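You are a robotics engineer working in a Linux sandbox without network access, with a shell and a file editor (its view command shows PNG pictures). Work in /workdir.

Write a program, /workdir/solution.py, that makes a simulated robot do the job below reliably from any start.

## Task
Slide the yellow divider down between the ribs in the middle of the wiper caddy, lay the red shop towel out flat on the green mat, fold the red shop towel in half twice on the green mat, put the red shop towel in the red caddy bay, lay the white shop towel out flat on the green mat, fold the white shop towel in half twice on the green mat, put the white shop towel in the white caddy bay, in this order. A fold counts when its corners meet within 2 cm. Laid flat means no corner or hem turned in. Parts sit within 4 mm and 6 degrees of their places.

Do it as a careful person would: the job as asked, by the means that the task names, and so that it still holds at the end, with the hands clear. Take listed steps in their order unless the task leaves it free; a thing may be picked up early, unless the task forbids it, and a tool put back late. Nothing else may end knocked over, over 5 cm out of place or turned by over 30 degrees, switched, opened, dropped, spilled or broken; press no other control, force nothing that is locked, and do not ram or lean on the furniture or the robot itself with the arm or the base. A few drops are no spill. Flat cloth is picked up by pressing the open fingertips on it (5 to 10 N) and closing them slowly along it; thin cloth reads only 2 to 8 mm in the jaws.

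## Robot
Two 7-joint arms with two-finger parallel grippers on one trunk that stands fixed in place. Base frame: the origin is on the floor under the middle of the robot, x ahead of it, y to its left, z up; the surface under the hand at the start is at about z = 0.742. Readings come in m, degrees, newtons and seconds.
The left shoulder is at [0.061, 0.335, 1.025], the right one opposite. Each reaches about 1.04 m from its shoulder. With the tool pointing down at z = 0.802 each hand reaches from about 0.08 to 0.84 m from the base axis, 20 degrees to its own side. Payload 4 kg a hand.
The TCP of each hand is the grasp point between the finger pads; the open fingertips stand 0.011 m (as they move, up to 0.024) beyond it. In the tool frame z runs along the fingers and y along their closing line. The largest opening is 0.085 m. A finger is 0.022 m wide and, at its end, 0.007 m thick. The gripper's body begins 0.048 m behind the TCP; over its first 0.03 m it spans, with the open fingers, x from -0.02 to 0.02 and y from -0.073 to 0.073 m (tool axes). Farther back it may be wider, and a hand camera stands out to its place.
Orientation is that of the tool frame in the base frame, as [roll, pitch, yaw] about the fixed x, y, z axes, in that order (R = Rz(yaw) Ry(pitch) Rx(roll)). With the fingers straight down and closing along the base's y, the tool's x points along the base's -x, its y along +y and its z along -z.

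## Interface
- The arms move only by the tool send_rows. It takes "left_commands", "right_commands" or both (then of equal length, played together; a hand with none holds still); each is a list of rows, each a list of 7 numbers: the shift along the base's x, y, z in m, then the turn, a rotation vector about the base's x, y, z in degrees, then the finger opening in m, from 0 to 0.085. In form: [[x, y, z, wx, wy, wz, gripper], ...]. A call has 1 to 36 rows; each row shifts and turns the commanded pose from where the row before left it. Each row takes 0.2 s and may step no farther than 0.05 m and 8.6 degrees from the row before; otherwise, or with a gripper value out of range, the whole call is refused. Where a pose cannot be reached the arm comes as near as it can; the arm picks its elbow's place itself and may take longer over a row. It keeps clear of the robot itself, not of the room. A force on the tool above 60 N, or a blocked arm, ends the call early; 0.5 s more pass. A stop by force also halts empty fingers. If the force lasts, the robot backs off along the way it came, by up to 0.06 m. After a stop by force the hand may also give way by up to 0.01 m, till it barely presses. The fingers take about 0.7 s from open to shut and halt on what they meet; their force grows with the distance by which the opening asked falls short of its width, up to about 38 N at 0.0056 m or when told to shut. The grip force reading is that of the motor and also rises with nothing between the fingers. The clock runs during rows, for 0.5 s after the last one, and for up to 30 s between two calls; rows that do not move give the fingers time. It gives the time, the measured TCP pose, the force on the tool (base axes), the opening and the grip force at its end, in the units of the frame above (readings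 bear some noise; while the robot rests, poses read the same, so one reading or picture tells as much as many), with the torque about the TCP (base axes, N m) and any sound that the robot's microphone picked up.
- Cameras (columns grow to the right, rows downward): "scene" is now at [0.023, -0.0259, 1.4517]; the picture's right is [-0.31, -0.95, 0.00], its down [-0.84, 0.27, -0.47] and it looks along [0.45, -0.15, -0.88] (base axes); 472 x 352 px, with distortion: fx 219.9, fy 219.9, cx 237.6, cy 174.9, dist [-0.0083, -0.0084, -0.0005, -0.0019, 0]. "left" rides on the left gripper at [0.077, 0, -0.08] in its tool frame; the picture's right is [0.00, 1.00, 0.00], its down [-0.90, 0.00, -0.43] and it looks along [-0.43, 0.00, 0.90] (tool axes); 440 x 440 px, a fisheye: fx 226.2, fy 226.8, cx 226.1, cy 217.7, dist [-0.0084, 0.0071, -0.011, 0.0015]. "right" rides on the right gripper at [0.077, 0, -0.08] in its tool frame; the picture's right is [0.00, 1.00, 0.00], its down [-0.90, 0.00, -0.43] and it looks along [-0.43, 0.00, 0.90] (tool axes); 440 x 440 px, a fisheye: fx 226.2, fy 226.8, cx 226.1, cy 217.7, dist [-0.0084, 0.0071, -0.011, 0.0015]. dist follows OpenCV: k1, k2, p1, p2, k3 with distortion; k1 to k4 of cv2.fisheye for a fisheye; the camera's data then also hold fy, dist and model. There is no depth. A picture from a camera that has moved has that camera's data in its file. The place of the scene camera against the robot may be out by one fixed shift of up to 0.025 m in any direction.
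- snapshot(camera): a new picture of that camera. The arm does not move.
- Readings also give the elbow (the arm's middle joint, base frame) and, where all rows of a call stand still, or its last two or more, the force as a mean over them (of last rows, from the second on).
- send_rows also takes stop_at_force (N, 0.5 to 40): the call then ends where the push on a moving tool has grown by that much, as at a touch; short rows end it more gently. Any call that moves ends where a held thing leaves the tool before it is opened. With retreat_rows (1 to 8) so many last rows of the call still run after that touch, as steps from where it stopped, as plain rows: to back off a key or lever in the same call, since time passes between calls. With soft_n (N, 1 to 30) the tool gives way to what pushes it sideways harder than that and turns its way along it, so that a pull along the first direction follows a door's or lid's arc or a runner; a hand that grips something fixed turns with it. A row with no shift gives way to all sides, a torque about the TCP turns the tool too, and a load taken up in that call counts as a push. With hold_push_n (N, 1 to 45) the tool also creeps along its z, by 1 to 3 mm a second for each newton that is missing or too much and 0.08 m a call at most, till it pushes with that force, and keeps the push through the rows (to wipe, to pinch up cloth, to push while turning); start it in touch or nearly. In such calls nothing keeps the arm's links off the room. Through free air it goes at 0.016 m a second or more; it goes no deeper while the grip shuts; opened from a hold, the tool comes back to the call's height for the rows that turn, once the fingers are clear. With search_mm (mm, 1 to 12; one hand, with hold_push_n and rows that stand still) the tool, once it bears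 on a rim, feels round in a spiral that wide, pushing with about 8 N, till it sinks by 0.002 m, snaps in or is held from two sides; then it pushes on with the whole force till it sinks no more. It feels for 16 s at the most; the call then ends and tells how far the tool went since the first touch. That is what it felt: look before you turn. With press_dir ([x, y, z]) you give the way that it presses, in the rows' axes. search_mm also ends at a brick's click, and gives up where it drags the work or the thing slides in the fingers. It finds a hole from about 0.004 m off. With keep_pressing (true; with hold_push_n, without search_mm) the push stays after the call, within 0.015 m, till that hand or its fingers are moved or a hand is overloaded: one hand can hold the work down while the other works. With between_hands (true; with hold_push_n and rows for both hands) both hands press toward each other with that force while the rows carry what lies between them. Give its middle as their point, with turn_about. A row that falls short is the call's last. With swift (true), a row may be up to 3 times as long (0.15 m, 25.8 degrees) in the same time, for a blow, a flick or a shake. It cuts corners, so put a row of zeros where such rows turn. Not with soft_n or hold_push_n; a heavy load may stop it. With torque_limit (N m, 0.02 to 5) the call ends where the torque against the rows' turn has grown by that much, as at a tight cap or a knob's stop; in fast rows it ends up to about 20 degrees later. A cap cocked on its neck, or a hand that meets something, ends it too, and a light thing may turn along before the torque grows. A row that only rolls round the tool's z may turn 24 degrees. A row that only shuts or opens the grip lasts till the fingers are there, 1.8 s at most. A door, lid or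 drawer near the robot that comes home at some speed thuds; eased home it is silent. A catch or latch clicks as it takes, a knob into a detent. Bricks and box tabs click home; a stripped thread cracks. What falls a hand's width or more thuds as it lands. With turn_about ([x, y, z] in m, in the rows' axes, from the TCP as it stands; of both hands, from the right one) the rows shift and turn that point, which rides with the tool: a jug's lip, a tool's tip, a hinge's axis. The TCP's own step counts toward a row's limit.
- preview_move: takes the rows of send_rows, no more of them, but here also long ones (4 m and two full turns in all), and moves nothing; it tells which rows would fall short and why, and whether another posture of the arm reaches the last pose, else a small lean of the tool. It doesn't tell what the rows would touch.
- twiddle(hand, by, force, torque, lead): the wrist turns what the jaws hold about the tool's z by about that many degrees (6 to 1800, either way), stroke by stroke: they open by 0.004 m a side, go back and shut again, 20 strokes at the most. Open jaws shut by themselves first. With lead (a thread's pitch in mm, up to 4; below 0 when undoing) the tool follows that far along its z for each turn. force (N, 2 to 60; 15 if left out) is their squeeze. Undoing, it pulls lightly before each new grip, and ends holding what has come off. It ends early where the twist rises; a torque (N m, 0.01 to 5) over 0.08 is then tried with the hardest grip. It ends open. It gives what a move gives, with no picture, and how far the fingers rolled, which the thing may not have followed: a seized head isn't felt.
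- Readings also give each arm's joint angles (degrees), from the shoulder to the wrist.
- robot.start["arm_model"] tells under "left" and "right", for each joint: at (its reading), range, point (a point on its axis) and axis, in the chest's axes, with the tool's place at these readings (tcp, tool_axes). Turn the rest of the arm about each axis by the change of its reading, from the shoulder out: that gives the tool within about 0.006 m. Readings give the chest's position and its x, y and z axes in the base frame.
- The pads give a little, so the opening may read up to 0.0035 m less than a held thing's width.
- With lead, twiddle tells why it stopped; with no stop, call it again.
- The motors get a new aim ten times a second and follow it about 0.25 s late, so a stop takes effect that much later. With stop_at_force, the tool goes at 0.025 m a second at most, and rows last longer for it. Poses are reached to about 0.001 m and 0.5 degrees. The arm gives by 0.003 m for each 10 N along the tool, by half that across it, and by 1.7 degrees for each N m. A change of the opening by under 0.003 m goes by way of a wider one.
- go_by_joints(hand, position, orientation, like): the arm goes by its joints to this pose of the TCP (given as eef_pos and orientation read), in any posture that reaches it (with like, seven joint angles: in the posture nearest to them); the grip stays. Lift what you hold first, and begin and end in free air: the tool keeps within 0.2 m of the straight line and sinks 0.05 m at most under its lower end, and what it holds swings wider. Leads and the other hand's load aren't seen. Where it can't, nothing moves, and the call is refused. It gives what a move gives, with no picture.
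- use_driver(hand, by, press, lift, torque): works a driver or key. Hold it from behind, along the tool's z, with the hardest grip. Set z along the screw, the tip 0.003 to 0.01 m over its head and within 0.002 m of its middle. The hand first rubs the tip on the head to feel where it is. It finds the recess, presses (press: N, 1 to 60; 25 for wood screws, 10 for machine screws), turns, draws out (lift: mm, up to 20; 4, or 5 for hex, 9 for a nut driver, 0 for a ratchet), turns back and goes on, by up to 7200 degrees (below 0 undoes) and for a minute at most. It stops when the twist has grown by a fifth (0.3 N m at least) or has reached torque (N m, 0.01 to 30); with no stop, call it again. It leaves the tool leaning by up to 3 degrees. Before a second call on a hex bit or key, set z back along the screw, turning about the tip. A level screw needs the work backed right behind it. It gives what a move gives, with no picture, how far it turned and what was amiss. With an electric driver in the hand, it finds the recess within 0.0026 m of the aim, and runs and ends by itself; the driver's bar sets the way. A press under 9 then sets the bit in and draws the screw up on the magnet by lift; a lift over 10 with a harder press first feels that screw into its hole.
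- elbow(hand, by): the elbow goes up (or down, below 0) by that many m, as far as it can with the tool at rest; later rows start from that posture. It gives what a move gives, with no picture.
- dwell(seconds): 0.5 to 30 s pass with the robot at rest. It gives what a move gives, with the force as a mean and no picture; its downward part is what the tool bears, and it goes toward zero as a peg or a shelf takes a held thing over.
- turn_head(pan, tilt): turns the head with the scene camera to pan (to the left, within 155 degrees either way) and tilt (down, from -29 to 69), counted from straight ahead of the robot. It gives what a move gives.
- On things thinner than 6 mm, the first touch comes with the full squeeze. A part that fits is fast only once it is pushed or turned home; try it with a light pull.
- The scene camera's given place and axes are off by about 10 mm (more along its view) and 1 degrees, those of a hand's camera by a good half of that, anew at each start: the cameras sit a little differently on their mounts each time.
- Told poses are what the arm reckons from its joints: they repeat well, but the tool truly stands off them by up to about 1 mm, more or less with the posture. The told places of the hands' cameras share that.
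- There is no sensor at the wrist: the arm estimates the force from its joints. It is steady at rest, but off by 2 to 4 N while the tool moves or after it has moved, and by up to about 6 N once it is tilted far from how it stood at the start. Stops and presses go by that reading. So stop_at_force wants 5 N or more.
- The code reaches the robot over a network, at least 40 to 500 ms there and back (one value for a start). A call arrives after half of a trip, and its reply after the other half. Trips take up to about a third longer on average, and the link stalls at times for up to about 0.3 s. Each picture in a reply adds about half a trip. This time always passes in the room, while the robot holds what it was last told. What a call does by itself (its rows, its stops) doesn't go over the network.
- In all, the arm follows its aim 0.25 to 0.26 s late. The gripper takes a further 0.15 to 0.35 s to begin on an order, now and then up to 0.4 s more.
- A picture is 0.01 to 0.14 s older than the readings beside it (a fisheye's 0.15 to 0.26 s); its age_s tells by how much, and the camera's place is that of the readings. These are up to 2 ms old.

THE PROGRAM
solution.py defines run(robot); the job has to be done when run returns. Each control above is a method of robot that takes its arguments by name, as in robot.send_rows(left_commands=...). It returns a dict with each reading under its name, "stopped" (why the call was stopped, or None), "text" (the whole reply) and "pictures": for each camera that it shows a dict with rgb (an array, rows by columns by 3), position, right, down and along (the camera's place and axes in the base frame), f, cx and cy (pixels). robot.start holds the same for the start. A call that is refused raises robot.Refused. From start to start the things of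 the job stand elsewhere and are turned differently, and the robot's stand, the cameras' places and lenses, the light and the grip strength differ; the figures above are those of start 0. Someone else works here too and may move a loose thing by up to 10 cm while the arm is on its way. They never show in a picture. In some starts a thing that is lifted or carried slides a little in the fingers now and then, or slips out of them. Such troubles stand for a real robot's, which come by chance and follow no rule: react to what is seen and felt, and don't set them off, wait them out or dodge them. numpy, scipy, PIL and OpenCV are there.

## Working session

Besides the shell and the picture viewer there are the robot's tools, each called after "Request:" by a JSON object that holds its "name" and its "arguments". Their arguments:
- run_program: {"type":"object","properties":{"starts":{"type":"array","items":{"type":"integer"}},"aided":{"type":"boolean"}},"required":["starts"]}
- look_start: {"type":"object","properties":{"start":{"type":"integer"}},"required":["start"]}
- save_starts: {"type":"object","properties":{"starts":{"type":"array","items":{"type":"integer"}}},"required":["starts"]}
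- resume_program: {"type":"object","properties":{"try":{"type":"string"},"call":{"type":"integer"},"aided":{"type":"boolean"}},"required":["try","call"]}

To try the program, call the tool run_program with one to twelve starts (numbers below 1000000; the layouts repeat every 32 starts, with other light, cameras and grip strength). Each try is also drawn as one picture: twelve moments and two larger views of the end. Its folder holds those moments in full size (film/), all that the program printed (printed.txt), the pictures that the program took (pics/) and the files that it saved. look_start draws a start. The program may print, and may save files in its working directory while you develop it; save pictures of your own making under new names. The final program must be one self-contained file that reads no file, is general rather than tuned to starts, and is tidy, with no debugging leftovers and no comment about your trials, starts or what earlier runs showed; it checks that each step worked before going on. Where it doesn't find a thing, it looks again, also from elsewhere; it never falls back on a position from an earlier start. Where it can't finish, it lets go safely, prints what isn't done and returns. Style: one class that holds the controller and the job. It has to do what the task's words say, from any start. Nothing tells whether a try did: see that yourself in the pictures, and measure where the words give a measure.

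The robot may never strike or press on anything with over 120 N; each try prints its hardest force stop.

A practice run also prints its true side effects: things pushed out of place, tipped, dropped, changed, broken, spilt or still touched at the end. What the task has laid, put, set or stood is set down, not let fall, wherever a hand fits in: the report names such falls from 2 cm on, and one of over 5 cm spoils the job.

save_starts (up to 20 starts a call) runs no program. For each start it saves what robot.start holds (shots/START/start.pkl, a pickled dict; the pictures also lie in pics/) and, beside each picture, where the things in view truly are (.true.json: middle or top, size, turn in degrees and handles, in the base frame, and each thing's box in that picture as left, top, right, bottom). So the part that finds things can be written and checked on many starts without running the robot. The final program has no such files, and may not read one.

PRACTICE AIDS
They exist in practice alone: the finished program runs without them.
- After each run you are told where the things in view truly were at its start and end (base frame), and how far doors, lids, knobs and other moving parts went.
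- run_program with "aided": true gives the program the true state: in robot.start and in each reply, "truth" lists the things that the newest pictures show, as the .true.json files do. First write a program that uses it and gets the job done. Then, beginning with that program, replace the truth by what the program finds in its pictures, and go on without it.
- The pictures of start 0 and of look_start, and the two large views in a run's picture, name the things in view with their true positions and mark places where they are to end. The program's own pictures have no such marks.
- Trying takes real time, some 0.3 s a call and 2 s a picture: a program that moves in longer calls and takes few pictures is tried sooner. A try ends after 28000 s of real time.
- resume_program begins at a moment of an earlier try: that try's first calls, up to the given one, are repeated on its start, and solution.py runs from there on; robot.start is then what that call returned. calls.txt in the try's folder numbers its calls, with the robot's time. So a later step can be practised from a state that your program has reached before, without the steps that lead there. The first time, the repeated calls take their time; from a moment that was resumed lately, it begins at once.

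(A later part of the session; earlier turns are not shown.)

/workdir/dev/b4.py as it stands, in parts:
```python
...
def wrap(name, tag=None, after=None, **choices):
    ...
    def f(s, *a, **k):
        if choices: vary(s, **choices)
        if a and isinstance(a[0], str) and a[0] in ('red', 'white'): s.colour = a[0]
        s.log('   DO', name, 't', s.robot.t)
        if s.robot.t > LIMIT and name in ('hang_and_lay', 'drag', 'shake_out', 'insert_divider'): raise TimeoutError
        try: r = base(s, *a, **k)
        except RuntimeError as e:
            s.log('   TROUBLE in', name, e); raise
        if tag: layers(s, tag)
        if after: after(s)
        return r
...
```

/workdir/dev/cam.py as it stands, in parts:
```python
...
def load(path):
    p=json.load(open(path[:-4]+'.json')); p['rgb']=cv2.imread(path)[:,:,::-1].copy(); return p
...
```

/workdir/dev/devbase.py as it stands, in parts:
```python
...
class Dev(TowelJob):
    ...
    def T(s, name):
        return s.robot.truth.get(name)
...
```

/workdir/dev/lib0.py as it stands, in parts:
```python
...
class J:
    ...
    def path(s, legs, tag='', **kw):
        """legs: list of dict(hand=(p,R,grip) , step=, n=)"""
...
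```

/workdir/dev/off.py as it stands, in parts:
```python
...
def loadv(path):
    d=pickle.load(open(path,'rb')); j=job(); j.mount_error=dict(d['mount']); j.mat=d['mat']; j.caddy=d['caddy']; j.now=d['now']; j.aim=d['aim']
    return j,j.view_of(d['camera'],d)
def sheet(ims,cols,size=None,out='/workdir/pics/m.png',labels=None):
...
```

```bash
cd /workdir && sed -n 47,245p src/41_divider.py; grep -v "shoot\|fly<" runs/098_start67/log.txt | sed -n 1,75p | cut -c1-210
```

```text
    def come_over(self, hand, pose, plate):
        """Brings the hand close over its pose on the divider; gives the plate as seen from there."""
        over = self.altered(pose, by=np.r_[-0.012 * self.unit(self.bearing(pose[:2])), 0.045])
        self.fly(settle=2, **{hand: over, OTHER[hand]: self.parking(OTHER[hand])})
        seen, share = self.fit_divider([self.shoot(hand)], plate, STANDING)
        if share < 0.7 or np.linalg.norm(seen[0] - plate[0]) > 0.008:
            raise RuntimeError("the divider was not where it had been seen")
        return seen

    def pick_divider(self, plate):
        """Takes the upright divider and lifts it; gives the hand and the tilt and offset of its hold."""
        hand, yaw, tilt, offset = self.choose_hold(plate)
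        tip = self.tipping(plate[1].as_matrix()[:, 2])
        pose = self.turned(self.holding(plate[0], yaw, tilt, offset, gap=0.045), tip, plate[0])
        pose[:3] += self.come_over(hand, pose, plate)[0] - plate[0]
        self.move({hand: self.altered(pose, by=tip.apply([0.0, 0.0, 0.03])), "step": 0.015})
        self.move({hand: pose, "step": 0.005}, stop_at_force=15)
        self.move({hand: self.altered(pose, gap=0.014), "rows": 2, "ramp": True})
        self.grip(hand, pose)
        lifted = self.altered(self.aim[hand], by=[0.0, 0.0, 0.056])
        self.move({hand: lifted, "step": 0.012}, {hand: self.turned(lifted, tip.inv(), lifted[:3])})
        return hand, tilt, offset

    def spanning(self, middle, yaw, tilt, offset, gap=0.0):
        """The pose that holds a lying divider across its width."""
        height = middle[2] - 0.002 + FINGER_WIDTH / 2 * abs(np.sin(np.radians(tilt)))
        pose = np.r_[middle[:2] + offset * self.unit(yaw), height, yaw, tilt * self.unit(yaw), gap]
        return self.backed_off(pose, self.fingertip(DIVIDER_SIZE[2]))

    def pick_up_fallen(self, plate):
        """Takes the lying divider across its width, with the fingers clear of the caddy's walls;
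        gives the hand and the tilt and offset of its hold."""
        tip = self.tipping(plate[1].as_matrix()[:, 1])
        heading = self.bearing((tip.inv() * plate[1]).as_matrix()[:, 0])
        choices = []
        for hand, way, tilt, offset in itertools.product(HANDS, (0, 180), (0, -12, 12, -24, 24), np.linspace(-0.075, 0.075, 11)):
            yaw = self.nearest_turn(heading + way, 130 * SIDE[hand])
            pose = self.turned(self.spanning(plate[0], yaw, tilt, offset, 0.074), tip, plate[0])
            fingers = self.tip_of(pose)[:2] + np.outer([-0.045, 0.045], self.unit(yaw + 90))
            room = np.abs(self.outside_box(fingers, self.caddy, CADDY_SIZE)).min()
            cost = 10 * self.overreach(hand, pose) + 4 * max(0.03 - room, 0.0) + abs(abs(offset) - 0.055)
            choices.append((cost + 0.002 * abs(tilt) + 0.0002 * abs(yaw - 110 * SIDE[hand]) - 0.3 * pose[2], hand, tilt, offset, pose))
        _, hand, tilt, offset, pose = min(choices, key=lambda choice: choice[0])
        self.come_over(hand, pose, plate)
        self.move({hand: self.backed_off(pose, 0.02), "step": 0.015})
        if self.attempt({hand: self.backed_off(pose, -0.012), "step": 0.004}, stop_at_force=8):
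            pose = self.backed_off(pose, -0.004)
        elif np.linalg.norm(self.aim[hand][:3] - pose[:3]) < 0.012:
            pose = self.backed_off(self.aim[hand], 0.005)
        self.attempt({hand: pose, "step": 0.005})
        self.grip(hand, pose, DIVIDER_SIZE[2])
        self.move({hand: self.altered(self.aim[hand], z=self.aim[hand][2] + 0.06), "step": 0.012})
        return hand, tilt, offset

    def stand_up(self, plate):
        """Lifts the lying divider and hands it over by its edge; the other hand stands it on the mat."""
        giver, tilt, offset = self.pick_up_fallen(plate)
        taker, yaw = OTHER[giver], self.nearest_turn(0.0, self.aim[giver][3], 180)
        middle = np.r_[self.on_mat(0.52 - self.mat[0], np.clip(-self.mat[1], -0.1, 0.1)), MAT_Z + 0.09]
        leans = {hand: Rotation.from_euler("x", -45 * SIDE[hand], degrees=True) for hand in HANDS}
        offering = self.turned(self.spanning(middle, yaw, tilt, offset), leans[giver], middle)
        offset = min(0.125 - abs(offset), 0.08) * (-1 if offset * self.unit(yaw)[0] > 0 else 1)
        taking = self.turned(self.holding(middle, 0.0, 0.0, offset, 0.035), leans[taker], middle)
        self.move({giver: self.altered(offering, z=max(self.aim[giver][2], offering[2])), "step": 0.025}, {giver: offering})
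        self.fly(**{taker: self.backed_off(taking, 0.09)})
        self.move({taker: self.backed_off(taking, 0.03), "step": 0.02})
        self.move({taker: taking, "step": 0.005}, stop_at_force=12)
        self.grip(taker, taking)
        self.let_go({giver: self.altered(offering, gap=0.08), "rows": 4})
        self.move({giver: self.backed_off(self.aim[giver], 0.1), "step": 0.02})
        self.fly(**{giver: self.parking(giver)})
        self.stand_divider(taker, 0.0, offset)
        self.let_go({**self.raised([taker], 0.0, 0.04), "rows": 3})

    def held_plate(self, hand, view, tilt, offset):
        """The divider as the camera of the holding hand sees it, and how far along it has slid."""
        pose = self.measured(hand)
        middle = pose[:3] - self.holding(np.zeros(3), pose[3], tilt, offset)[:3]
        turn = Rotation.from_euler("z", pose[3], degrees=True)
        fits = [self.fit_divider([view], (middle + turn.apply([slid, 0.0, 0.0]), turn), HELD)
                for slid in (0.0, 0.012, 0.03)]
        plate, share = max(fits, key=lambda fit: fit[1])
        if share < 0.5 or self.gap(hand) < 0.003:
            raise RuntimeError("the divider is not in the hand")
        return plate, (plate[0] - middle) @ turn.apply([1.0, 0.0, 0.0])

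    def stand_divider(self, hand, tilt, offset):
        """Stands the divider on the mat and loosens the jaws; gives the pose of a square hold on it."""
        middle = np.r_[self.on_mat(0.0, 0.05 * SIDE[hand]), MAT_Z + DIVIDER_SIZE[2] / 2]
        pose = self.holding(middle, self.aim[hand][3], tilt, offset)
        high = max(self.aim[hand][2], pose[2] + 0.075)
        self.move({hand: self.altered(self.aim[hand], z=high), "step": 0.02},
                  {hand: self.altered(pose, z=high), "step": 0.03})
        self.attempt({hand: self.altered(pose, by=[0.0, 0.0, -0.012]), "step": 0.005}, stop_at_force=10)
        self.attempt({hand: self.altered(self.aim[hand], gap=0.012), "rows": 4})
        self.attempt({hand: self.altered(pose, gap=0.012), "step": 0.005})
        return pose

    def level_divider(self, hand, tilt, offset):
        self.grip(hand, self.stand_divider(hand, tilt, offset))
        self.move({hand: self.altered(self.aim[hand], by=[0.0, 0.0, 0.054]), "step": 0.02})

    def line_up(self, hand, tilt, offset, slid, nudge):
        """Hovers with the divider over its slot, corrected by sight. False if it slid in the jaws."""
        yaw = self.nearest_turn(self.caddy[2] + 90, self.aim[hand][3], 180)
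        middle = np.r_[self.caddy[:2] - slid * self.unit(yaw), SEATED_Z + 0.048]
        pose = self.holding(middle, yaw, tilt, offset)
        self.move({hand: self.altered(pose, by=[0.0, 0.0, 0.008]), "step": 0.03})
        for _ in range(4):
            self.move({hand: pose, "step": 0.01}, {"rows": 2})
            view = self.shoot(hand)
            plate, now_slid = self.held_plate(hand, view, tilt, offset)
            if abs(now_slid - slid) > 0.0015:
                return False
            rough = self.caddy_in(view)
            if rough is not None and self.label_share(view, self.caddy) < 0.9:
                self.caddy = rough
            self.caddy = self.fit_caddy(view, self.caddy)
            shift = self.caddy[:2] + nudge * self.unit(self.caddy[2]) - plate[0][:2]
            turn = self.nearest_turn(self.caddy[2] + 90 - self.bearing(plate[1].as_matrix()[:, 0]), 0.0, 180)
            middle[:2] += shift
            yaw += turn
            pose = self.holding(middle, yaw, tilt, offset)
            if np.linalg.norm(shift) < 0.0025 and abs(turn) < 1.0:
                self.move({hand: pose})
                return True
        raise RuntimeError("the divider could not be lined up with its slot")

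    def label_share(self, view, caddy):
        """The share of the red label's place that looks red."""
        rgb, seen, places = self.top_view(view, caddy, 0.25, CADDY_FLOOR_Z, 0.004)
        label = np.r_[caddy[:2] + BAY_OFFSET * self.unit(caddy[2]), caddy[2]]
        area = (self.outside_box(places, label, LABEL_SIZE) < 0) & seen
        red = np.any(self.patches(self.mask_of(rgb, "red") & seen) or [~area], axis=0)
        return red[area].sum() / max(area.sum(), 1)

    def slide_in(self, hand):
        """Lowers the divider between the ribs. Where an end catches, the wrist feels which one, and
        the divider is moved over toward the other; if that does not help it is backed out again."""
        hover, shift = self.aim[hand].copy(), 0.0
        along, across = self.unit(hover[3]), self.unit(hover[3] + 90)
        free = np.array(self.now[hand + "_wrist_torque"][:2]), self.measured(hand)[2] - hover[2]
        for depth in (0.015, 0.018, 0.021):
            pose = self.altered(hover, by=[*(shift * along), -depth])
            self.move({hand: self.altered(self.aim[hand], z=hover[2] - 0.002), "step": 0.006},
                      {hand: self.altered(pose, z=hover[2] - 0.002)}, {hand: pose, "step": 0.003})
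            twist = (self.now[hand + "_wrist_torque"][:2] - free[0]) @ across
            if abs(twist) < 0.3 and self.measured(hand)[2] - pose[2] - free[1] < 0.0016:
                self.attempt({hand: self.altered(pose, z=hover[2] - 0.052), "step": 0.004}, stop_at_force=12)
                if self.aim[hand][2] < hover[2] - 0.043:
                    return True
                break
            shift += 0.0012 * np.sign(twist)
        self.move({hand: self.altered(self.aim[hand], z=hover[2] + 0.008), "step": 0.008})
        return False

    def divider_is_seated(self):
        view = self.look("right", self.looking_at("right", self.caddy[:2] - [0.07, 0.0], 0.28))
        self.caddy = self.fit_caddy(view, self.caddy)
        home = np.r_[self.caddy[:2], SEATED_Z], Rotation.from_euler("z", self.caddy[2] + 90, degrees=True)
        plate, share = self.fit_divider([view], home, SEATED)
        shift = np.abs(home[1].inv().apply(plate[0] - home[0]))
        turn = np.degrees((home[1].inv() * plate[1]).magnitude())
        return share > 0.7 and shift.max() < 0.005 and turn < 3.0

    def seat_divider(self, hand, tilt, offset):
        """Brings the held divider over its slot and slides it down."""
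        slid = self.held_plate(hand, self.shoot(hand), tilt, offset)[1]
        square = abs(slid) < 0.003
        for nudge in (0.0, 0.0, 0.0007, -0.0007, 0.0014, -0.0014, 0.0):
            if not square:
                self.level_divider(hand, tilt, offset)
                slid = self.held_plate(hand, self.shoot(hand), tilt, offset)[1]
            square = self.line_up(hand, tilt, offset, slid, nudge)
            if square and self.slide_in(hand):
                return
        raise RuntimeError("the divider did not go between the ribs")

    def insert_divider(self):
        self.locate_caddy()
        for _ in range(4):
            plate = self.locate_divider()
            if abs(plate[1].as_matrix()[2, 2]) < 0.6:
                self.stand_up(plate)
                continue
            hand, tilt, offset = self.pick_divider(plate)
            try:
                if tilt < 50:
                    self.seat_divider(hand, tilt, offset)
                    break
                self.stand_divider(hand, tilt, offset)
            except RuntimeError:
                if self.gap(hand) > 0.003:
                    self.stand_divider(hand, tilt, offset)
                raise
            finally:
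                self.let_go({**self.raised([hand], 0.0, 0.04), "rows": 3})
        if not self.divider_is_seated():
            raise RuntimeError("the divider does not sit in its place")
[1] t=3.9 unwind<get_bearings | l0 [0.4503, 0.5497, 1.0123] F=[-0.2, 0.0, 0.3] gap=85.2 g=0.1 j7=119
[2] t=7.2 unwind<get_bearings | r0 [0.4499, -0.5505, 1.0124] F=[0.6, -0.2, -0.6] gap=85.2 g=0.0 j7=119
   DO insert_divider t 35.9
   DO locate_caddy t 35.9
   >> divider_between(({..}, {..}), ([ 0.8386 -0.0828  0.7751], [  0.76   0.76 111.14])) = ([ 0.8383 -0.0832  0.774 ], [  0.     0.   111.28])
   >> choose_hold(([ 0.8383 -0.0832  0.774 ], [  0.     0.   111.28])) = (left, 111.2760, 54, 0.0000)
[29] t=56.3 pick_divider<insert_divider | l2 [0.8408, -0.0801, 0.8367] F=[-1.6, 0.9, 1.5] gap=45.2 g=0.2 j7=79
[30] t=58.4 pick_divider<insert_divider | l7 [0.8411, -0.0802, 0.8065] F=[0.0, 0.0, 0.7] gap=45.2 g=0.0 j7=81
[31] t=60.1 pick_divider<insert_divider | l2 [0.8412, -0.0802, 0.8068] F=[0.2, 0.0, 1.1] gap=14.4 g=0.1 j7=81
[32] t=62.0 grip<pick_divider | l3 [0.8413, -0.0801, 0.8067] F=[0.4, -0.6, 0.9] gap=6.0 g=24.7 j7=81
[33] t=63.8 pick_divider<insert_divider | l6 [0.8408, -0.0799, 0.8622] F=[0.7, 0.6, -0.9] gap=6.0 g=25.0 j7=76
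[34] t=66.8 stand_divider<insert_divider | l11 [0.5818, 0.0087, 0.8792] F=[0.8, 1.1, -0.1] gap=6.0 g=24.3 j7=114
[35] t=71.2 stand_divider<insert_divider | l18 [0.5825, 0.0076, 0.8045] F=[0.5, 0.4, 1.1] gap=6.0 g=25.1 j7=125 !! stopped in row 18 (left hand): the force on the tool changed by as much as was asked; the comma
[36] t=73.3 stand_divider<insert_divider | l4 [0.5827, 0.0079, 0.8045] F=[0.2, -0.3, 0.3] gap=12.0 g=0.1 j7=124
[37] t=74.1 stand_divider<insert_divider | l1 [0.5818, 0.009, 0.8047] F=[0.3, -1.0, 0.1] gap=12.0 g=0.1 j7=124
[38] t=76.0 let_go<insert_divider | l3 [0.5816, 0.0089, 0.8045] F=[0.8, -1.2, 0.6] gap=40.0 g=0.0 j7=124
   >> divider_between(({..}, {..}), ([0.5816 0.0062 0.7716], [ -0.09   3.94 110.99])) = ([0.5824 0.005  0.774 ], [  0.     0.   111.04])
   >> choose_hold(([0.5824 0.005  0.774 ], [  0.     0.   111.04])) = (right, -68.9605, 0, 0.0000)
[47] t=90.7 pick_divider<insert_divider | r2 [0.5817, 0.0049, 0.825] F=[-0.2, -1.9, 0.1] gap=45.2 g=0.0 j7=69
[48] t=92.8 pick_divider<insert_divider | r7 [0.5816, 0.0049, 0.7941] F=[-0.2, -2.1, 1.8] gap=45.2 g=0.1 j7=68
[49] t=94.5 pick_divider<insert_divider | r2 [0.5816, 0.005, 0.7945] F=[0.0, -2.4, 0.9] gap=14.0 g=0.0 j7=68
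[50] t=96.2 grip<pick_divider | r3 [0.5818, 0.005, 0.7945] F=[0.1, -1.9, 1.0] gap=6.0 g=24.1 j7=68
[51] t=98.0 pick_divider<insert_divider | r6 [0.5822, 0.0054, 0.851] F=[0.1, -1.5, -1.5] gap=6.0 g=24.7 j7=69
[53] t=101.8 line_up<wrapped | r13 [0.6186, -0.3756, 0.8512] F=[1.0, -0.4, -1.7] gap=6.0 g=24.9 j7=85
[54] t=103.1 line_up<wrapped | r3 [0.6182, -0.3761, 0.8431] F=[1.7, -1.4, -1.6] gap=6.0 g=24.9 j7=85
[56] t=104.6 line_up<wrapped | r1 [0.6173, -0.3772, 0.843] F=[2.2, -0.7, -2.3] gap=6.0 g=24.7 j7=84
   >> line_up(right, 0, 0.0000, 0.0005, 0.0000) = True
[57] t=106.7 slide_in<wrapped | r7 [0.6177, -0.3768, 0.8295] F=[1.9, 0.9, 3.6] gap=6.0 g=24.9 j7=84
[58] t=109.3 slide_in<wrapped | r10 [0.6178, -0.3757, 0.8272] F=[-0.3, -0.5, 5.1] gap=6.0 g=25.3 j7=84
[59] t=112.2 slide_in<wrapped | r11 [0.6181, -0.3743, 0.8242] F=[0.3, -1.3, 2.8] gap=6.0 g=24.9 j7=84
[60] t=113.7 slide_in<wrapped | r4 [0.6171, -0.3749, 0.8483] F=[2.1, -0.4, -2.7] gap=6.0 g=24.8 j7=85
   >> slide_in(right) = False
[61] t=114.5 line_up<wrapped | r1 [0.6185, -0.3773, 0.851] F=[2.3, -0.8, -2.9] gap=6.0 g=24.8 j7=86
[62] t=115.8 line_up<wrapped | r3 [0.6187, -0.3773, 0.8432] F=[2.3, -1.2, -1.3] gap=6.0 g=24.8 j7=86
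[64] t=117.3 line_up<wrapped | r1 [0.6177, -0.3785, 0.8435] F=[2.3, -0.5, -2.1] gap=6.0 g=24.9 j7=85
   >> line_up(right, 0, 0.0000, 0.0005, 0.0000) = True
[65] t=119.4 slide_in<wrapped | r7 [0.6179, -0.3784, 0.8281] F=[1.6, -0.7, 0.9] gap=6.0 g=25.3 j7=85
[66] t=121.4 slide_in<wrapped | r10 [0.6188, -0.3774, 0.8156] F=[0.9, -1.9, 1.1] gap=6.0 g=24.3 j7=85 !! stopped in row 7 (right hand): the force on the tool changed by as much as was asked; the commanded pose 
[67] t=123.1 slide_in<wrapped | r5 [0.6184, -0.3782, 0.8513] F=[0.3, 0.6, -3.9] gap=6.0 g=24.5 j7=85
   >> slide_in(right) = False
[68] t=124.0 line_up<wrapped | r1 [0.618, -0.378, 0.8507] F=[0.7, 0.2, -2.9] gap=6.0 g=24.9 j7=85
[69] t=125.3 line_up<wrapped | r3 [0.6184, -0.378, 0.8427] F=[1.0, 0.4, -1.4] gap=6.0 g=24.6 j7=85
[71] t=127.2 line_up<wrapped | r3 [0.619, -0.3776, 0.8427] F=[0.7, -0.9, -0.5] gap=6.0 g=24.1 j7=84
[73] t=128.7 line_up<wrapped | r1 [0.619, -0.3775, 0.8427] F=[0.3, -1.1, -0.6] gap=6.0 g=24.8 j7=84
   >> line_up(right, 0, 0.0000, 0.0005, 0.0007) = True
[74] t=130.8 slide_in<wrapped | r7 [0.6185, -0.3769, 0.8276] F=[0.5, -0.4, -0.3] gap=6.0 g=24.5 j7=84
[75] t=132.8 slide_in<wrapped | r10 [0.6193, -0.3768, 0.8159] F=[-0.1, -1.2, 1.9] gap=6.0 g=24.2 j7=84 !! stopped in row 7 (right hand): the force on the tool changed by as much as was asked; the commanded pose
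[76] t=134.5 slide_in<wrapped | r5 [0.619, -0.3768, 0.8511] F=[1.1, -2.7, -2.3] gap=6.0 g=24.8 j7=84
   >> slide_in(right) = False
[77] t=135.3 line_up<wrapped | r1 [0.6181, -0.3766, 0.8506] F=[1.0, -2.7, -1.4] gap=6.0 g=24.9 j7=85
[78] t=136.6 line_up<wrapped | r3 [0.6181, -0.377, 0.8428] F=[1.2, -0.5, -0.5] gap=6.0 g=25.5 j7=85
   >> line_up(right, 0, 0.0000, 0.0005, -0.0007) = False
   DO level_divider t 136.6
[80] t=140.2 stand_divider<level_divider | r12 [0.5812, -0.0925, 0.8679] F=[1.6, -1.8, -1.0] gap=6.0 g=25.1 j7=56
[81] t=144.4 stand_divider<level_divider | r18 [0.5815, -0.0925, 0.7928] F=[1.1, -2.4, 1.1] gap=6.0 g=24.3 j7=55 !! stopped in row 18 (right hand): the force on the tool changed by as much as was asked; the com
[82] t=146.3 stand_divider<level_divider | r4 [0.5816, -0.0923, 0.7929] F=[0.8, -2.2, 0.0] gap=12.0 g=0.0 j7=55
[83] t=147.2 stand_divider<level_divider | r1 [0.5817, -0.0913, 0.7927] F=[0.5, -2.3, 0.1] gap=12.0 g=0.1 j7=55
[84] t=149.3 grip<level_divider | r3 [0.5817, -0.0913, 0.7925] F=[0.5, -1.6, -0.9] gap=6.0 g=24.7 j7=55
[85] t=150.6 level_divider<f | r3 [0.5816, -0.0911, 0.8464] F=[1.8, 0.4, -3.2] gap=6.0 g=24.2 j7=56
[87] t=153.8 line_up<wrapped | r10 [0.6181, -0.3749, 0.8503] F=[1.2, -0.4, -1.6] gap=6.0 g=24.9 j7=84
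[88] t=155.0 line_up<wrapped | r3 [0.6187, -0.3755, 0.8428] F=[1.2, -0.1, -0.9] gap=6.0 g=24.6 j7=84
[90] t=156.5 line_up<wrapped | r1 [0.6187, -0.3754, 0.8424] F=[0.9, -0.2, -0.4] gap=6.0 g=25.1 j7=84
   >> line_up(right, 0, 0.0000, 0.0013, 0.0014) = True
[91] t=158.6 slide_in<wrapped | r7 [0.6191, -0.3744, 0.8301] F=[0.8, 2.0, 4.7] gap=6.0 g=24.4 j7=83
[92] t=161.2 slide_in<wrapped | r10 [0.6189, -0.3734, 0.8259] F=[2.5, 1.6, 3.0] gap=6.0 g=24.4 j7=83
[93] t=163.3 slide_in<wrapped | r9 [0.6188, -0.3739, 0.814] F=[2.0, -0.1, 2.3] gap=6.0 g=24.8 j7=82 !! stopped in row 7 (right hand): the force on the tool changed by as much as was asked; the commanded pose no
[94] t=164.9 slide_in<wrapped | r5 [0.6185, -0.374, 0.8509] F=[1.6, -2.2, -2.7] gap=6.0 g=24.6 j7=84
   >> slide_in(right) = False
[95] t=165.8 line_up<wrapped | r1 [0.6198, -0.3749, 0.8502] F=[0.2, -1.2, -1.1] gap=6.0 g=24.9 j7=85
[96] t=167.1 line_up<wrapped | r3 [0.6189, -0.3752, 0.8423] F=[2.5, -2.0, -0.2] gap=6.0 g=24.6 j7=84
   >> line_up(right, 0, 0.0000, 0.0013, -0.0014) = False
   DO level_divider t 167.1
[98] t=170.7 stand_divider<level_divider | r12 [0.5821, -0.0924, 0.8669] F=[1.3, -0.5, -1.8] gap=6.0 g=25.0 j7=56
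[99] t=175.1 stand_divider<level_divider | r18 [0.583, -0.0929, 0.7912] F=[0.6, -1.4, 0.2] gap=6.0 g=24.6 j7=55 !! stopped in row 18 (right hand): the force on the tool changed by as much as was asked; the comm
[100] t=176.9 stand_divider<level_divider | r4 [0.5821, -0.0923, 0.7909] F=[0.7, -1.2, -1.5] gap=12.0 g=0.0 j7=55
```

```bash
cd /workdir && grep -h "slide_in<wrapped" runs/098_start67/log.txt | awk '{print $1,$2,$5,$6,$7,$8,$9,$10,$11,$14,$15,$16,$17,$18,$19,$20}' | sed -n 12,70p | cut -c1-110; for d in runs/098_*; do echo $d $(grep -h ">> slide_in" $d/log.txt | awk '{print $NF}' | head -8); done; python3 - <<'EOF'
import sys; sys.path.insert(0,'/workdir/dev')
from off import *
ims=[];lab=[]
for f in sorted(glob.glob('runs/098_start67/v*line_up*.pkl'))[:14]:
    j,v=loadv(f); T=v['truth']
    print(f[-25:], 'caddy est',j.caddy,'true',T.get('wiper caddy',{}).get('centre'),T.get('wiper caddy',{}).get('yaw'),'div',{k:x for k,x in T['yellow divider'].items() if k in('centre','yaw','tilt')}, v['now']['right_eef_pos'])
    ims.append(v['rgb']); lab.append(f[-22:])
sheet(ims[:3],3,labels=lab)
EOF
```

```text
[92] t=161.2 r10 [0.6189, -0.3734, 0.8259] F=[2.5, 1.6, 3.0] j7=83      
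[93] t=163.3 r9 [0.6188, -0.3739, 0.814] F=[2.0, -0.1, 2.3] j7=82 !! stopped in row 7 (right
[94] t=164.9 r5 [0.6185, -0.374, 0.8509] F=[1.6, -2.2, -2.7] j7=84      
[109] t=188.8 r7 [0.6178, -0.3732, 0.8296] F=[1.9, 1.7, 4.5] j7=82      
[110] t=191.5 r10 [0.618, -0.3719, 0.8274] F=[1.5, 1.7, 4.5] j7=81      
[111] t=194.4 r11 [0.6175, -0.3714, 0.8235] F=[1.8, 0.7, 3.7] j7=81      
[112] t=195.9 r4 [0.6173, -0.3717, 0.8506] F=[0.2, -0.9, -1.9] j7=82      
[140] t=244.7 r7 [0.6182, -0.3763, 0.8305] F=[3.6, 0.0, 2.7] j7=82      
[141] t=247.4 r10 [0.6176, -0.3743, 0.8267] F=[0.7, 0.3, 2.4] j7=82      
[142] t=250.3 r11 [0.6182, -0.3748, 0.8221] F=[0.4, -0.1, 3.8] j7=83      
[143] t=251.9 r8 [0.6183, -0.3751, 0.8162] F=[1.1, -1.0, 1.7] j7=83 !! stopped in row 5 (right
[144] t=253.6 r5 [0.6178, -0.376, 0.851] F=[0.7, -0.5, -4.1] j7=84      
[151] t=261.2 r7 [0.6174, -0.376, 0.8279] F=[0.9, 0.0, 0.4] j7=82      
[152] t=263.1 r10 [0.6178, -0.3747, 0.8172] F=[0.9, -1.3, 1.6] j7=82 !! stopped in row 6 (right
[153] t=264.8 r5 [0.6177, -0.376, 0.8507] F=[1.1, -0.5, -2.4] j7=82      
[170] t=290.4 r7 [0.6177, -0.3716, 0.8306] F=[2.8, -0.7, 3.5] j7=80      
[171] t=293.0 r10 [0.6171, -0.3706, 0.8272] F=[1.7, 1.1, 3.9] j7=80      
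[172] t=295.9 r11 [0.6174, -0.3694, 0.8234] F=[0.0, -0.8, 3.4] j7=80      
[173] t=297.4 r4 [0.6164, -0.3691, 0.8507] F=[0.1, -1.3, -3.0] j7=81      
[190] t=323.0 r7 [0.6167, -0.3709, 0.8308] F=[2.5, 0.0, 4.1] j7=80      
[191] t=325.7 r10 [0.6163, -0.3695, 0.8266] F=[1.4, -0.3, 3.2] j7=80      
[192] t=328.6 r11 [0.6163, -0.3689, 0.8242] F=[1.4, 1.0, 5.0] j7=80      
[193] t=330.1 r4 [0.6159, -0.3691, 0.8504] F=[1.3, -1.0, -1.9] j7=81      
[226] t=384.7 r7 [0.616, -0.3727, 0.8311] F=[1.6, 1.1, 3.9] j7=81      
[227] t=387.3 r10 [0.6155, -0.3717, 0.827] F=[0.7, 1.5, 3.5] j7=81      
[228] t=390.2 r11 [0.6154, -0.3706, 0.8243] F=[0.4, 0.1, 5.2] j7=80      
[229] t=391.7 r4 [0.6154, -0.3712, 0.8511] F=[1.9, -1.4, -4.2] j7=82      
[246] t=417.0 r7 [0.6157, -0.3724, 0.8301] F=[0.7, -0.6, 3.0] j7=80      
[247] t=419.5 r9 [0.6151, -0.3712, 0.8249] F=[1.4, 1.5, 4.1] j7=81      
[248] t=422.4 r11 [0.6145, -0.3702, 0.8213] F=[2.0, -0.3, 3.5] j7=81      
[249] t=424.1 r8 [0.6154, -0.3721, 0.8139] F=[3.0, -2.2, 1.4] j7=81 !! stopped in row 5 (right
[250] t=425.8 r5 [0.6146, -0.371, 0.8506] F=[1.2, -0.4, -1.4] j7=82      
[267] t=453.0 r7 [0.6146, -0.3691, 0.8298] F=[1.2, 0.6, 3.4] j7=80      
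[268] t=455.7 r10 [0.6147, -0.3679, 0.8262] F=[0.2, 0.7, 3.7] j7=80      
[269] t=458.6 r11 [0.6147, -0.367, 0.8235] F=[-0.6, -1.0, 2.6] j7=80      
[270] t=461.0 r4 [0.6145, -0.3689, 0.8479] F=[1.6, 0.2, -2.0] j7=81      
[289] t=488.5 r7 [0.6131, -0.3688, 0.8306] F=[1.1, -0.6, 4.4] j7=79      
[290] t=491.2 r10 [0.613, -0.367, 0.8266] F=[2.3, 0.7, 3.9] j7=79      
[291] t=494.1 r11 [0.6128, -0.3665, 0.8235] F=[0.9, 0.2, 2.7] j7=78      
[292] t=495.5 r4 [0.6121, -0.3675, 0.8493] F=[2.1, -0.6, -3.1] j7=80      
[320] t=546.8 r7 [0.6138, -0.3744, 0.8297] F=[1.2, -0.8, 3.4] j7=81      
[321] t=549.5 r10 [0.6135, -0.3727, 0.8263] F=[-0.3, -0.2, 2.8] j7=80      
[322] t=552.3 r11 [0.6139, -0.3719, 0.8233] F=[0.6, -0.1, 3.9] j7=81      
[323] t=554.0 r4 [0.6129, -0.3724, 0.8502] F=[1.6, -0.1, -3.0] j7=82      
[330] t=561.6 r7 [0.6135, -0.3752, 0.827] F=[1.3, -0.6, 0.5] j7=82      
[331] t=563.6 r10 [0.6137, -0.3747, 0.8171] F=[1.6, -0.4, 1.4] j7=81 !! stopped in row 6 (right
[332] t=565.2 r5 [0.614, -0.3751, 0.8508] F=[0.7, -0.4, -3.6] j7=82      
[351] t=592.8 r7 [0.6126, -0.3721, 0.83] F=[2.4, 2.3, 4.8] j7=80      
[352] t=595.5 r10 [0.6122, -0.3713, 0.8275] F=[-0.1, -0.9, 4.0] j7=80      
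[353] t=598.4 r11 [0.6121, -0.3698, 0.8237] F=[-0.1, -0.4, 3.6] j7=80      
[354] t=599.9 r4 [0.6117, -0.3705, 0.8511] F=[0.8, -1.7, -1.8] j7=81      
[361] t=607.6 r7 [0.6141, -0.3736, 0.8276] F=[-0.3, -0.7, -0.4] j7=81      
[362] t=609.7 r10 [0.6143, -0.3731, 0.8146] F=[1.7, 1.0, -0.4] j7=80 !! stopped in row 7 (right
[363] t=611.3 r5 [0.6142, -0.3739, 0.8497] F=[1.0, -0.9, -3.5] j7=81      
[380] t=637.5 r7 [0.6129, -0.3703, 0.8296] F=[2.6, -0.5, 4.0] j7=80      
[381] t=640.1 r10 [0.6126, -0.3696, 0.8262] F=[1.1, 0.1, 3.8] j7=80      
[382] t=643.0 r11 [0.6126, -0.3686, 0.8237] F=[-0.1, -1.3, 3.2] j7=79      
[383] t=644.5 r4 [0.6118, -0.3699, 0.8491] F=[3.2, -1.3, -3.6] j7=81      
[413] t=696.8 r7 [0.6118, -0.3729, 0.8302] F=[1.5, 0.0, 2.4] j7=81      
runs/098_start64 True
runs/098_start65 True
runs/098_start67 False False False False False False False False
runs/098_start70 True
runs/098_start71 True
runs/098_start72 True
runs/098_start73 True
runs/098_start78 False True
runs/098_start79 True
runs/098_start82 True
runs/098_start86 True
runs/098_start87 True
7/v0055_right_line_up.pkl caddy est [ 0.6193 -0.3767 -0.0493] true [0.62, -0.375, 0.762] -90.0 div {'centre': [0.619, -0.375, 0.821], 'yaw': -90.0, 'tilt': 0} [0.6182, -0.3761, 0.8431]
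7/v0063_right_line_up.pkl caddy est [ 0.6186 -0.3777 -0.0604] true [0.62, -0.375, 0.762] -90.0 div {'centre': [0.619, -0.376, 0.821], 'yaw': -90.0, 'tilt': 8} [0.6187, -0.3773, 0.8432]
7/v0070_right_line_up.pkl caddy est [ 0.6188 -0.3776 -0.0004] true [0.62, -0.375, 0.762] -90.0 div {'centre': [0.619, -0.377, 0.821], 'yaw': -90.0, 'tilt': 13} [0.6184, -0.378, 0.8427]
7/v0072_right_line_up.pkl caddy est [ 0.6193 -0.3773 -0.0904] true [0.62, -0.375, 0.762] -90.0 div {'centre': [0.62, -0.376, 0.821], 'yaw': -91.0, 'tilt': 13} [0.619, -0.3776, 0.8427]
7/v0079_right_line_up.pkl caddy est [ 0.6186 -0.3776 -0.035 ] true [0.62, -0.374, 0.762] -90.0 div {'centre': [0.619, -0.376, 0.821], 'yaw': -90.0, 'tilt': 13} [0.6181, -0.377, 0.8428]
7/v0089_right_line_up.pkl caddy est [ 0.6186 -0.3776 -0.035 ] true [0.62, -0.374, 0.762] -90.0 div {'centre': [0.619, -0.375, 0.822], 'yaw': -90.0, 'tilt': 0} [0.6187, -0.3755, 0.8428]
7/v0097_right_line_up.pkl caddy est [ 0.6191 -0.3762 -0.1493] true [0.62, -0.374, 0.762] -90.0 div {'centre': [0.619, -0.374, 0.822], 'yaw': -90.0, 'tilt': 11} [0.6189, -0.3752, 0.8423]
7/v0107_right_line_up.pkl caddy est [ 0.6191 -0.3762 -0.1493] true [0.62, -0.374, 0.762] -90.0 div {'centre': [0.618, -0.373, 0.822], 'yaw': -90.0, 'tilt': 0} [0.6178, -0.3723, 0.843]
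7/v0138_right_line_up.pkl caddy est [ 0.6193 -0.3754 -0.1587] true [0.62, -0.374, 0.762] -90.0 div {'centre': [0.619, -0.373, 0.82], 'yaw': -90.0, 'tilt': 0} [0.6181, -0.3755, 0.8427]
7/v0147_right_line_up.pkl caddy est [ 0.6186 -0.3764 -0.11  ] true [0.619, -0.374, 0.762] -90.0 div {'centre': [0.619, -0.375, 0.821], 'yaw': -90.0, 'tilt': 12} [0.6187, -0.377, 0.8429]
7/v0149_right_line_up.pkl caddy est [ 0.6176 -0.3761 -0.0871] true [0.619, -0.374, 0.762] -90.0 div {'centre': [0.618, -0.375, 0.821], 'yaw': -91.0, 'tilt': 12} [0.6168, -0.3769, 0.8428]
7/v0156_right_line_up.pkl caddy est [ 0.6183 -0.3756 -0.1893] true [0.62, -0.371, 0.762] -90.0 div {'centre': [0.619, -0.374, 0.821], 'yaw': -90.0, 'tilt': 13} [0.6185, -0.3766, 0.8429]
7/v0158_right_line_up.pkl caddy est [ 0.6192 -0.3737 -0.3685] true [0.62, -0.371, 0.762] -90.0 div {'centre': [0.62, -0.372, 0.821], 'yaw': -91.0, 'tilt': 13} [0.6193, -0.3739, 0.8427]
7/v0168_right_line_up.pkl caddy est [ 0.6192 -0.3737 -0.3685] true [0.62, -0.371, 0.762] -90.0 div {'centre': [0.619, -0.371, 0.822], 'yaw': -91.0, 'tilt': 0} [0.618, -0.3715, 0.8433]
```

View /workdir/pics/m.png

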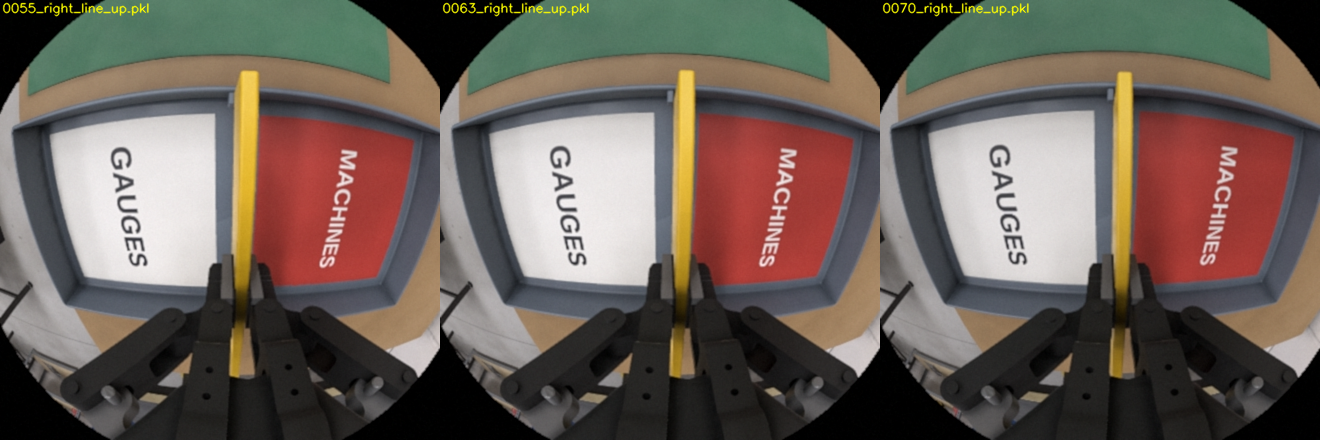

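```bash
cd /workdir && for s in 65 71 72 73 78 79 82 86 87; do echo == $s; awk '/DO stow/{f=1} f&&/squeeze|take_hold|PHASE hung|carry</{print} /hangs_out/{if(f)exit}' runs/098_start$s/log.txt | cut -c1-150 | sed -n '1,2p;/hung/p;$p'; done; for s in 64 70 65 71 72 73 78 82 86; do echo == $s $(grep -h "DO \(hang\|drag\|shake\|reopen\|spread\|fold_once\|put\)\|unevenness\|TRUTH seen" runs/098_start$s/log.txt | sed -n 's/.*DO \([a-z_]*\) t \([0-9]*\).*/\1@\2/p; s/.*unevenness = \(...\).*/u\1/p' | sed 's/hang_and_lay/H/; s/shake_out/SH/'| uniq); done; python3 - <<'EOF'
import sys; sys.path.insert(0,'/workdir/dev')
from off import *
ims=[];lab=[]
for s in (79,87,65,72):
    fs=sorted(glob.glob('runs/098_start%d/v*.pkl'%s))
    k=[i for i,f in enumerate(fs) if 'carry' in f][0]
    for f in fs[k-1:k+2]:
        ims.append(pickle.load(open(f,'rb'))['rgb']); lab.append(f[9:])
sheet(ims,6,size=260,labels=lab)
EOF
```

```text
== 65
[132] t=286.5 squeeze<take_up | r12 [0.5221, -0.1314, 0.7682] F=[1.2, -3.1, 13.7] gap=9.6 g=42.7 j7=-44
[133] t=287.5 let_go<take_hold | r2 [0.5198, -0.1304, 0.7732] F=[2.1, -0.1, 1.0] gap=9.1 g=41.6 j7=-43
   PHASE hung max 48 x [  2  16   0 -19] y [-24 -10  18  16] z [ 29  28  22  43] at [553 -282] top 0.921 0.09 gap 85.1 9.1
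[137] t=299.7 carry<carry | r27 [0.6098, -0.4858, 0.7819] F=[0.3, -0.7, 11.4] gap=2.4 g=42.8 j7=-1
== 71
[145] t=378.6 squeeze<take_up | r12 [0.5225, -0.133, 0.7685] F=[0.3, -5.7, 12.8] gap=5.6 g=13.7 j7=-27
[146] t=379.9 let_go<take_hold | r2 [0.5193, -0.1313, 0.7711] F=[2.0, -0.6, -0.2] gap=3.2 g=8.9 j7=-27
   PHASE hung max 45 x [ -2  16  -2 -12] y [-15 -11   8  17] z [ 35  29  32  50] at [642 -270] top 0.92 0.08 gap 84.8 2.4
[151] t=395.9 carry<carry | r27 [0.7097, -0.4846, 0.7758] F=[0.5, -3.0, 0.9] gap=2.4 g=21.8 j7=12
== 72
[157] t=356.6 squeeze<take_up | r11 [0.5258, -0.1316, 0.7677] F=[-0.6, -6.3, 14.7] gap=6.7 g=7.1 j7=-30
[158] t=358.1 let_go<take_hold | r2 [0.5221, -0.1302, 0.7731] F=[-2.3, -0.5, 0.9] gap=1.9 g=41.3 j7=-30
   PHASE hung max 62 x [  9 -13  12  -8] y [-27  -8   9  25] z [ 26  42  41  56] at [650 -364] top 0.926 0.09 gap 85.1 1.9
[162] t=371.7 carry<carry | r27 [0.7098, -0.5831, 0.7746] F=[-1.5, -1.3, 1.0] gap=1.9 g=40.8 j7=19
== 73
[127] t=291.0 squeeze<take_up | r11 [0.5186, -0.1315, 0.7676] F=[-0.9, -5.6, 14.2] gap=8.3 g=17.8 j7=-30
[128] t=292.1 let_go<take_hold | r2 [0.5157, -0.1293, 0.7716] F=[-0.8, -1.3, -0.3] gap=2.7 g=6.1 j7=-30
   PHASE hung max 69 x [-10  -1  21  -9] y [-29 -11   6  35] z [ 34  32  29  59] at [612 -221] top 0.929 0.09 gap 85.2 2.4
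[133] t=305.8 carry<carry | r27 [0.6578, -0.4365, 0.7756] F=[-0.6, -1.3, -0.8] gap=2.4 g=21.0 j7=5
== 78
[158] t=417.4 squeeze<take_up | r12 [0.521, -0.1081, 0.7679] F=[0.2, -4.3, 11.1] gap=10.1 g=27.5 j7=-43
[159] t=418.9 let_go<take_hold | r2 [0.5187, -0.1071, 0.7714] F=[1.2, -1.4, 2.0] gap=2.9 g=6.8 j7=-43
   PHASE hung max 42 x [  2   2   5  -9] y [-23 -12  17  17] z [ 35  30  28  37] at [620 -181] top 0.923 0.09 gap 85.1 2.5
[164] t=434.1 carry<carry | r27 [0.6586, -0.385, 0.7747] F=[-0.9, -0.3, 0.8] gap=2.5 g=28.6 j7=-10
== 79
[137] t=347.6 squeeze<take_up | r12 [0.5238, -0.1306, 0.7681] F=[-1.5, -6.6, 14.6] gap=10.9 g=27.0 j7=-29
[138] t=348.8 let_go<take_hold | r2 [0.5201, -0.1286, 0.772] F=[-0.2, -0.2, -2.5] gap=10.4 g=25.8 j7=-29
   PHASE hung max 127 x [-20  24  12 -16] y [-73  42  43 -12] z [ 31   1   1  40] at [618 -287] top 0.919 0.12 gap 85.1 10.4
[142] t=362.8 carry<carry | r27 [0.659, -0.5344, 0.7751] F=[-1.0, -0.9, 0.3] gap=10.4 g=26.0 j7=14
== 82
[126] t=299.9 squeeze<take_up | r11 [0.5264, -0.1342, 0.7681] F=[-2.2, -6.2, 15.5] gap=6.8 g=5.9 j7=-32
[127] t=301.4 let_go<take_hold | r2 [0.5239, -0.1315, 0.7736] F=[-1.2, -0.3, 0.6] gap=2.3 g=42.6 j7=-32
   PHASE hung max 33 x [ -2  14   3 -14] y [-19  10   6   3] z [ 31  28  27  45] at [601 -385] top 0.923 0.09 gap 84.8 2.3
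[131] t=315.0 carry<carry | r27 [0.6581, -0.5844, 0.7755] F=[-1.9, -0.6, 1.3] gap=2.3 g=41.6 j7=18
== 86
[131] t=358.4 squeeze<take_up | r12 [0.5172, -0.1286, 0.7679] F=[-1.4, -4.7, 16.8] gap=2.4 g=28.7 j7=-12
[132] t=359.7 let_go<take_hold | r2 [0.5153, -0.128, 0.774] F=[1.3, -0.9, -1.6] gap=2.4 g=29.2 j7=-13
   PHASE hung max 41 x [-16  10  14  -7] y [-18  -1  10   8] z [ 34  31  30  43] at [564 -225] top 0.924 0.09 gap 84.8 2.4
[136] t=372.5 carry<carry | r27 [0.6084, -0.4343, 0.7747] F=[0.2, -2.0, 1.2] gap=2.4 g=28.9 j7=19
== 87
[125] t=292.2 squeeze<take_up | r11 [0.5254, -0.1328, 0.7683] F=[0.7, -5.4, 15.5] gap=6.8 g=35.9 j7=-34
[126] t=293.3 let_go<take_hold | r2 [0.5214, -0.1308, 0.7729] F=[2.2, -1.2, 0.5] gap=1.9 g=16.0 j7=-34
   PHASE hung max 190 x [-26  38  32 -44] y [-78  80  82 -84] z [ 25   1   1  50] at [578 -328] top 0.913 0.2 gap 85.1 1.9
[130] t=307.2 carry<carry | r27 [0.6085, -0.5848, 0.7747] F=[1.2, 1.2, -0.9] gap=1.9 g=15.8 j7=16
== 64 put_away@101 spread@106 u22. drag@106 u8.1 H@136 u1.0 H@179 u0.6 fold_once@220 u0.6 reopen@323 SH@323 spread@354 u12. H@354 u12. H@406 u10. H@455 u12. H@504 u11. H@554 u7.6 H@602 u6.7 H@648 u2.3 H@690 u0.8 fold_once@730 u0.9 reopen@869 SH@869 spread@918 u13. SH@918
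== 70 put_away@108 spread@112 u27. drag@112 u7.1 H@136 u3.1 H@175 u0.9 fold_once@212 u0.7 reopen@260 H@260 spread@293 u2.3 H@293 u0.7 fold_once@327 u1.0 reopen@423 SH@423 spread@452 u11. H@452 u10. H@490 u10. H@528 u11. H@569 u12. H@609 u4.3 H@646 u2.5 H@686 u2.3 H@724 u2.1 H@763 u2.1 H@796 u2.0 H@836 u1.9 H@876 u4.3 H@916
== 65 put_away@82 spread@86 u22. drag@86 u6.9 H@108 u2.5 H@150 u0.6 fold_once@187 u0.7 put_away@308 spread@312 u28. drag@312 u6.8 H@350 u2.5 H@387 u0.7 fold_once@420 u0.7 reopen@531 SH@531 spread@558 u12. H@558 u10. H@595 u11. H@636 u10. H@677 u8.6 H@719 u12. H@760 u13. H@800 u13. SH@846 u10. H@872 u14. H@915
== 71 put_away@133 spread@138 u26. drag@138 u7.5 H@169 u4.2 H@213 u0.6 fold_once@255 u0.8 put_away@403 spread@409 u26. drag@409 u5.8 H@443 u0.9 fold_once@495 u1.0 reopen@627 SH@627 spread@666 u14. H@666 u13. H@713 u13. H@760 u14. H@808 u1.8 H@854 u1.1 H@900
== 72 put_away@106 spread@111 u20. drag@111 u7.2 H@139 u2.4 H@182 u1.1 H@221 u0.7 fold_once@255 u1.0 put_away@379 spread@384 u25. drag@384 u6.1 H@412 u0.9 fold_once@453 u1.0 reopen@564 SH@564 spread@599 u13. SH@599 u13. H@627 u6.5 H@665 u1.1 H@704 u1.4 H@739 u1.7 H@774 u2.3 H@808 u1.3 H@840 u1.6 H@882
== 73 put_away@73 spread@77 u27. drag@77 u7.9 H@105 u3.8 H@142 u0.6 fold_once@182 u0.7 put_away@313 spread@318 u20. drag@318 u2.8 H@341 u1.2 H@383 u0.7 fold_once@422 u0.8 reopen@570 SH@570 spread@605 u9.7 H@605 u10. H@651 u10. H@692 u9.6 H@733 u10. H@772 u12. H@820 u11. H@867 u10. SH@911
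== 78 put_away@131 spread@136 u25. drag@136 u7.6 H@162 u3.6 H@204 u1.0 H@249 u0.5 fold_once@293 u0.8 put_away@447 spread@452 u32. drag@452 u3.5 H@484 u1.2 H@529 u0.8 fold_once@574 u0.8 reopen@686 SH@686 spread@726 u14. H@726 u14. H@772 u13. H@823 u13. H@870 u10. H@914
== 82 put_away@77 spread@81 u25. drag@81 u7.3 H@106 u1.2 H@150 u0.8 fold_once@190 u1.0 put_away@322 spread@327 u26. drag@327 u3.1 H@352 u0.9 fold_once@393 u0.9 reopen@511 SH@511 spread@545 u11. H@545 u12. H@592 u4.9 H@633 u2.8 H@670 u2.4 H@709 u2.0 H@745 u2.3 H@786 u2.5 H@820 u1.9 H@860 u1.8 H@896
== 86 put_away@92 spread@97 u26. drag@97 u5.8 H@127 u2.4 H@173 u0.7 fold_once@214 u0.9 put_away@380 spread@385 u27. drag@385 u4.2 H@412 u1.7 H@458 u0.6 fold_once@494 u0.9 reopen@649 SH@649 spread@678 u12. H@678 u12. H@725 u6.7 H@767 u0.9 fold_once@809 u0.9 reopen@930 SH@930
```

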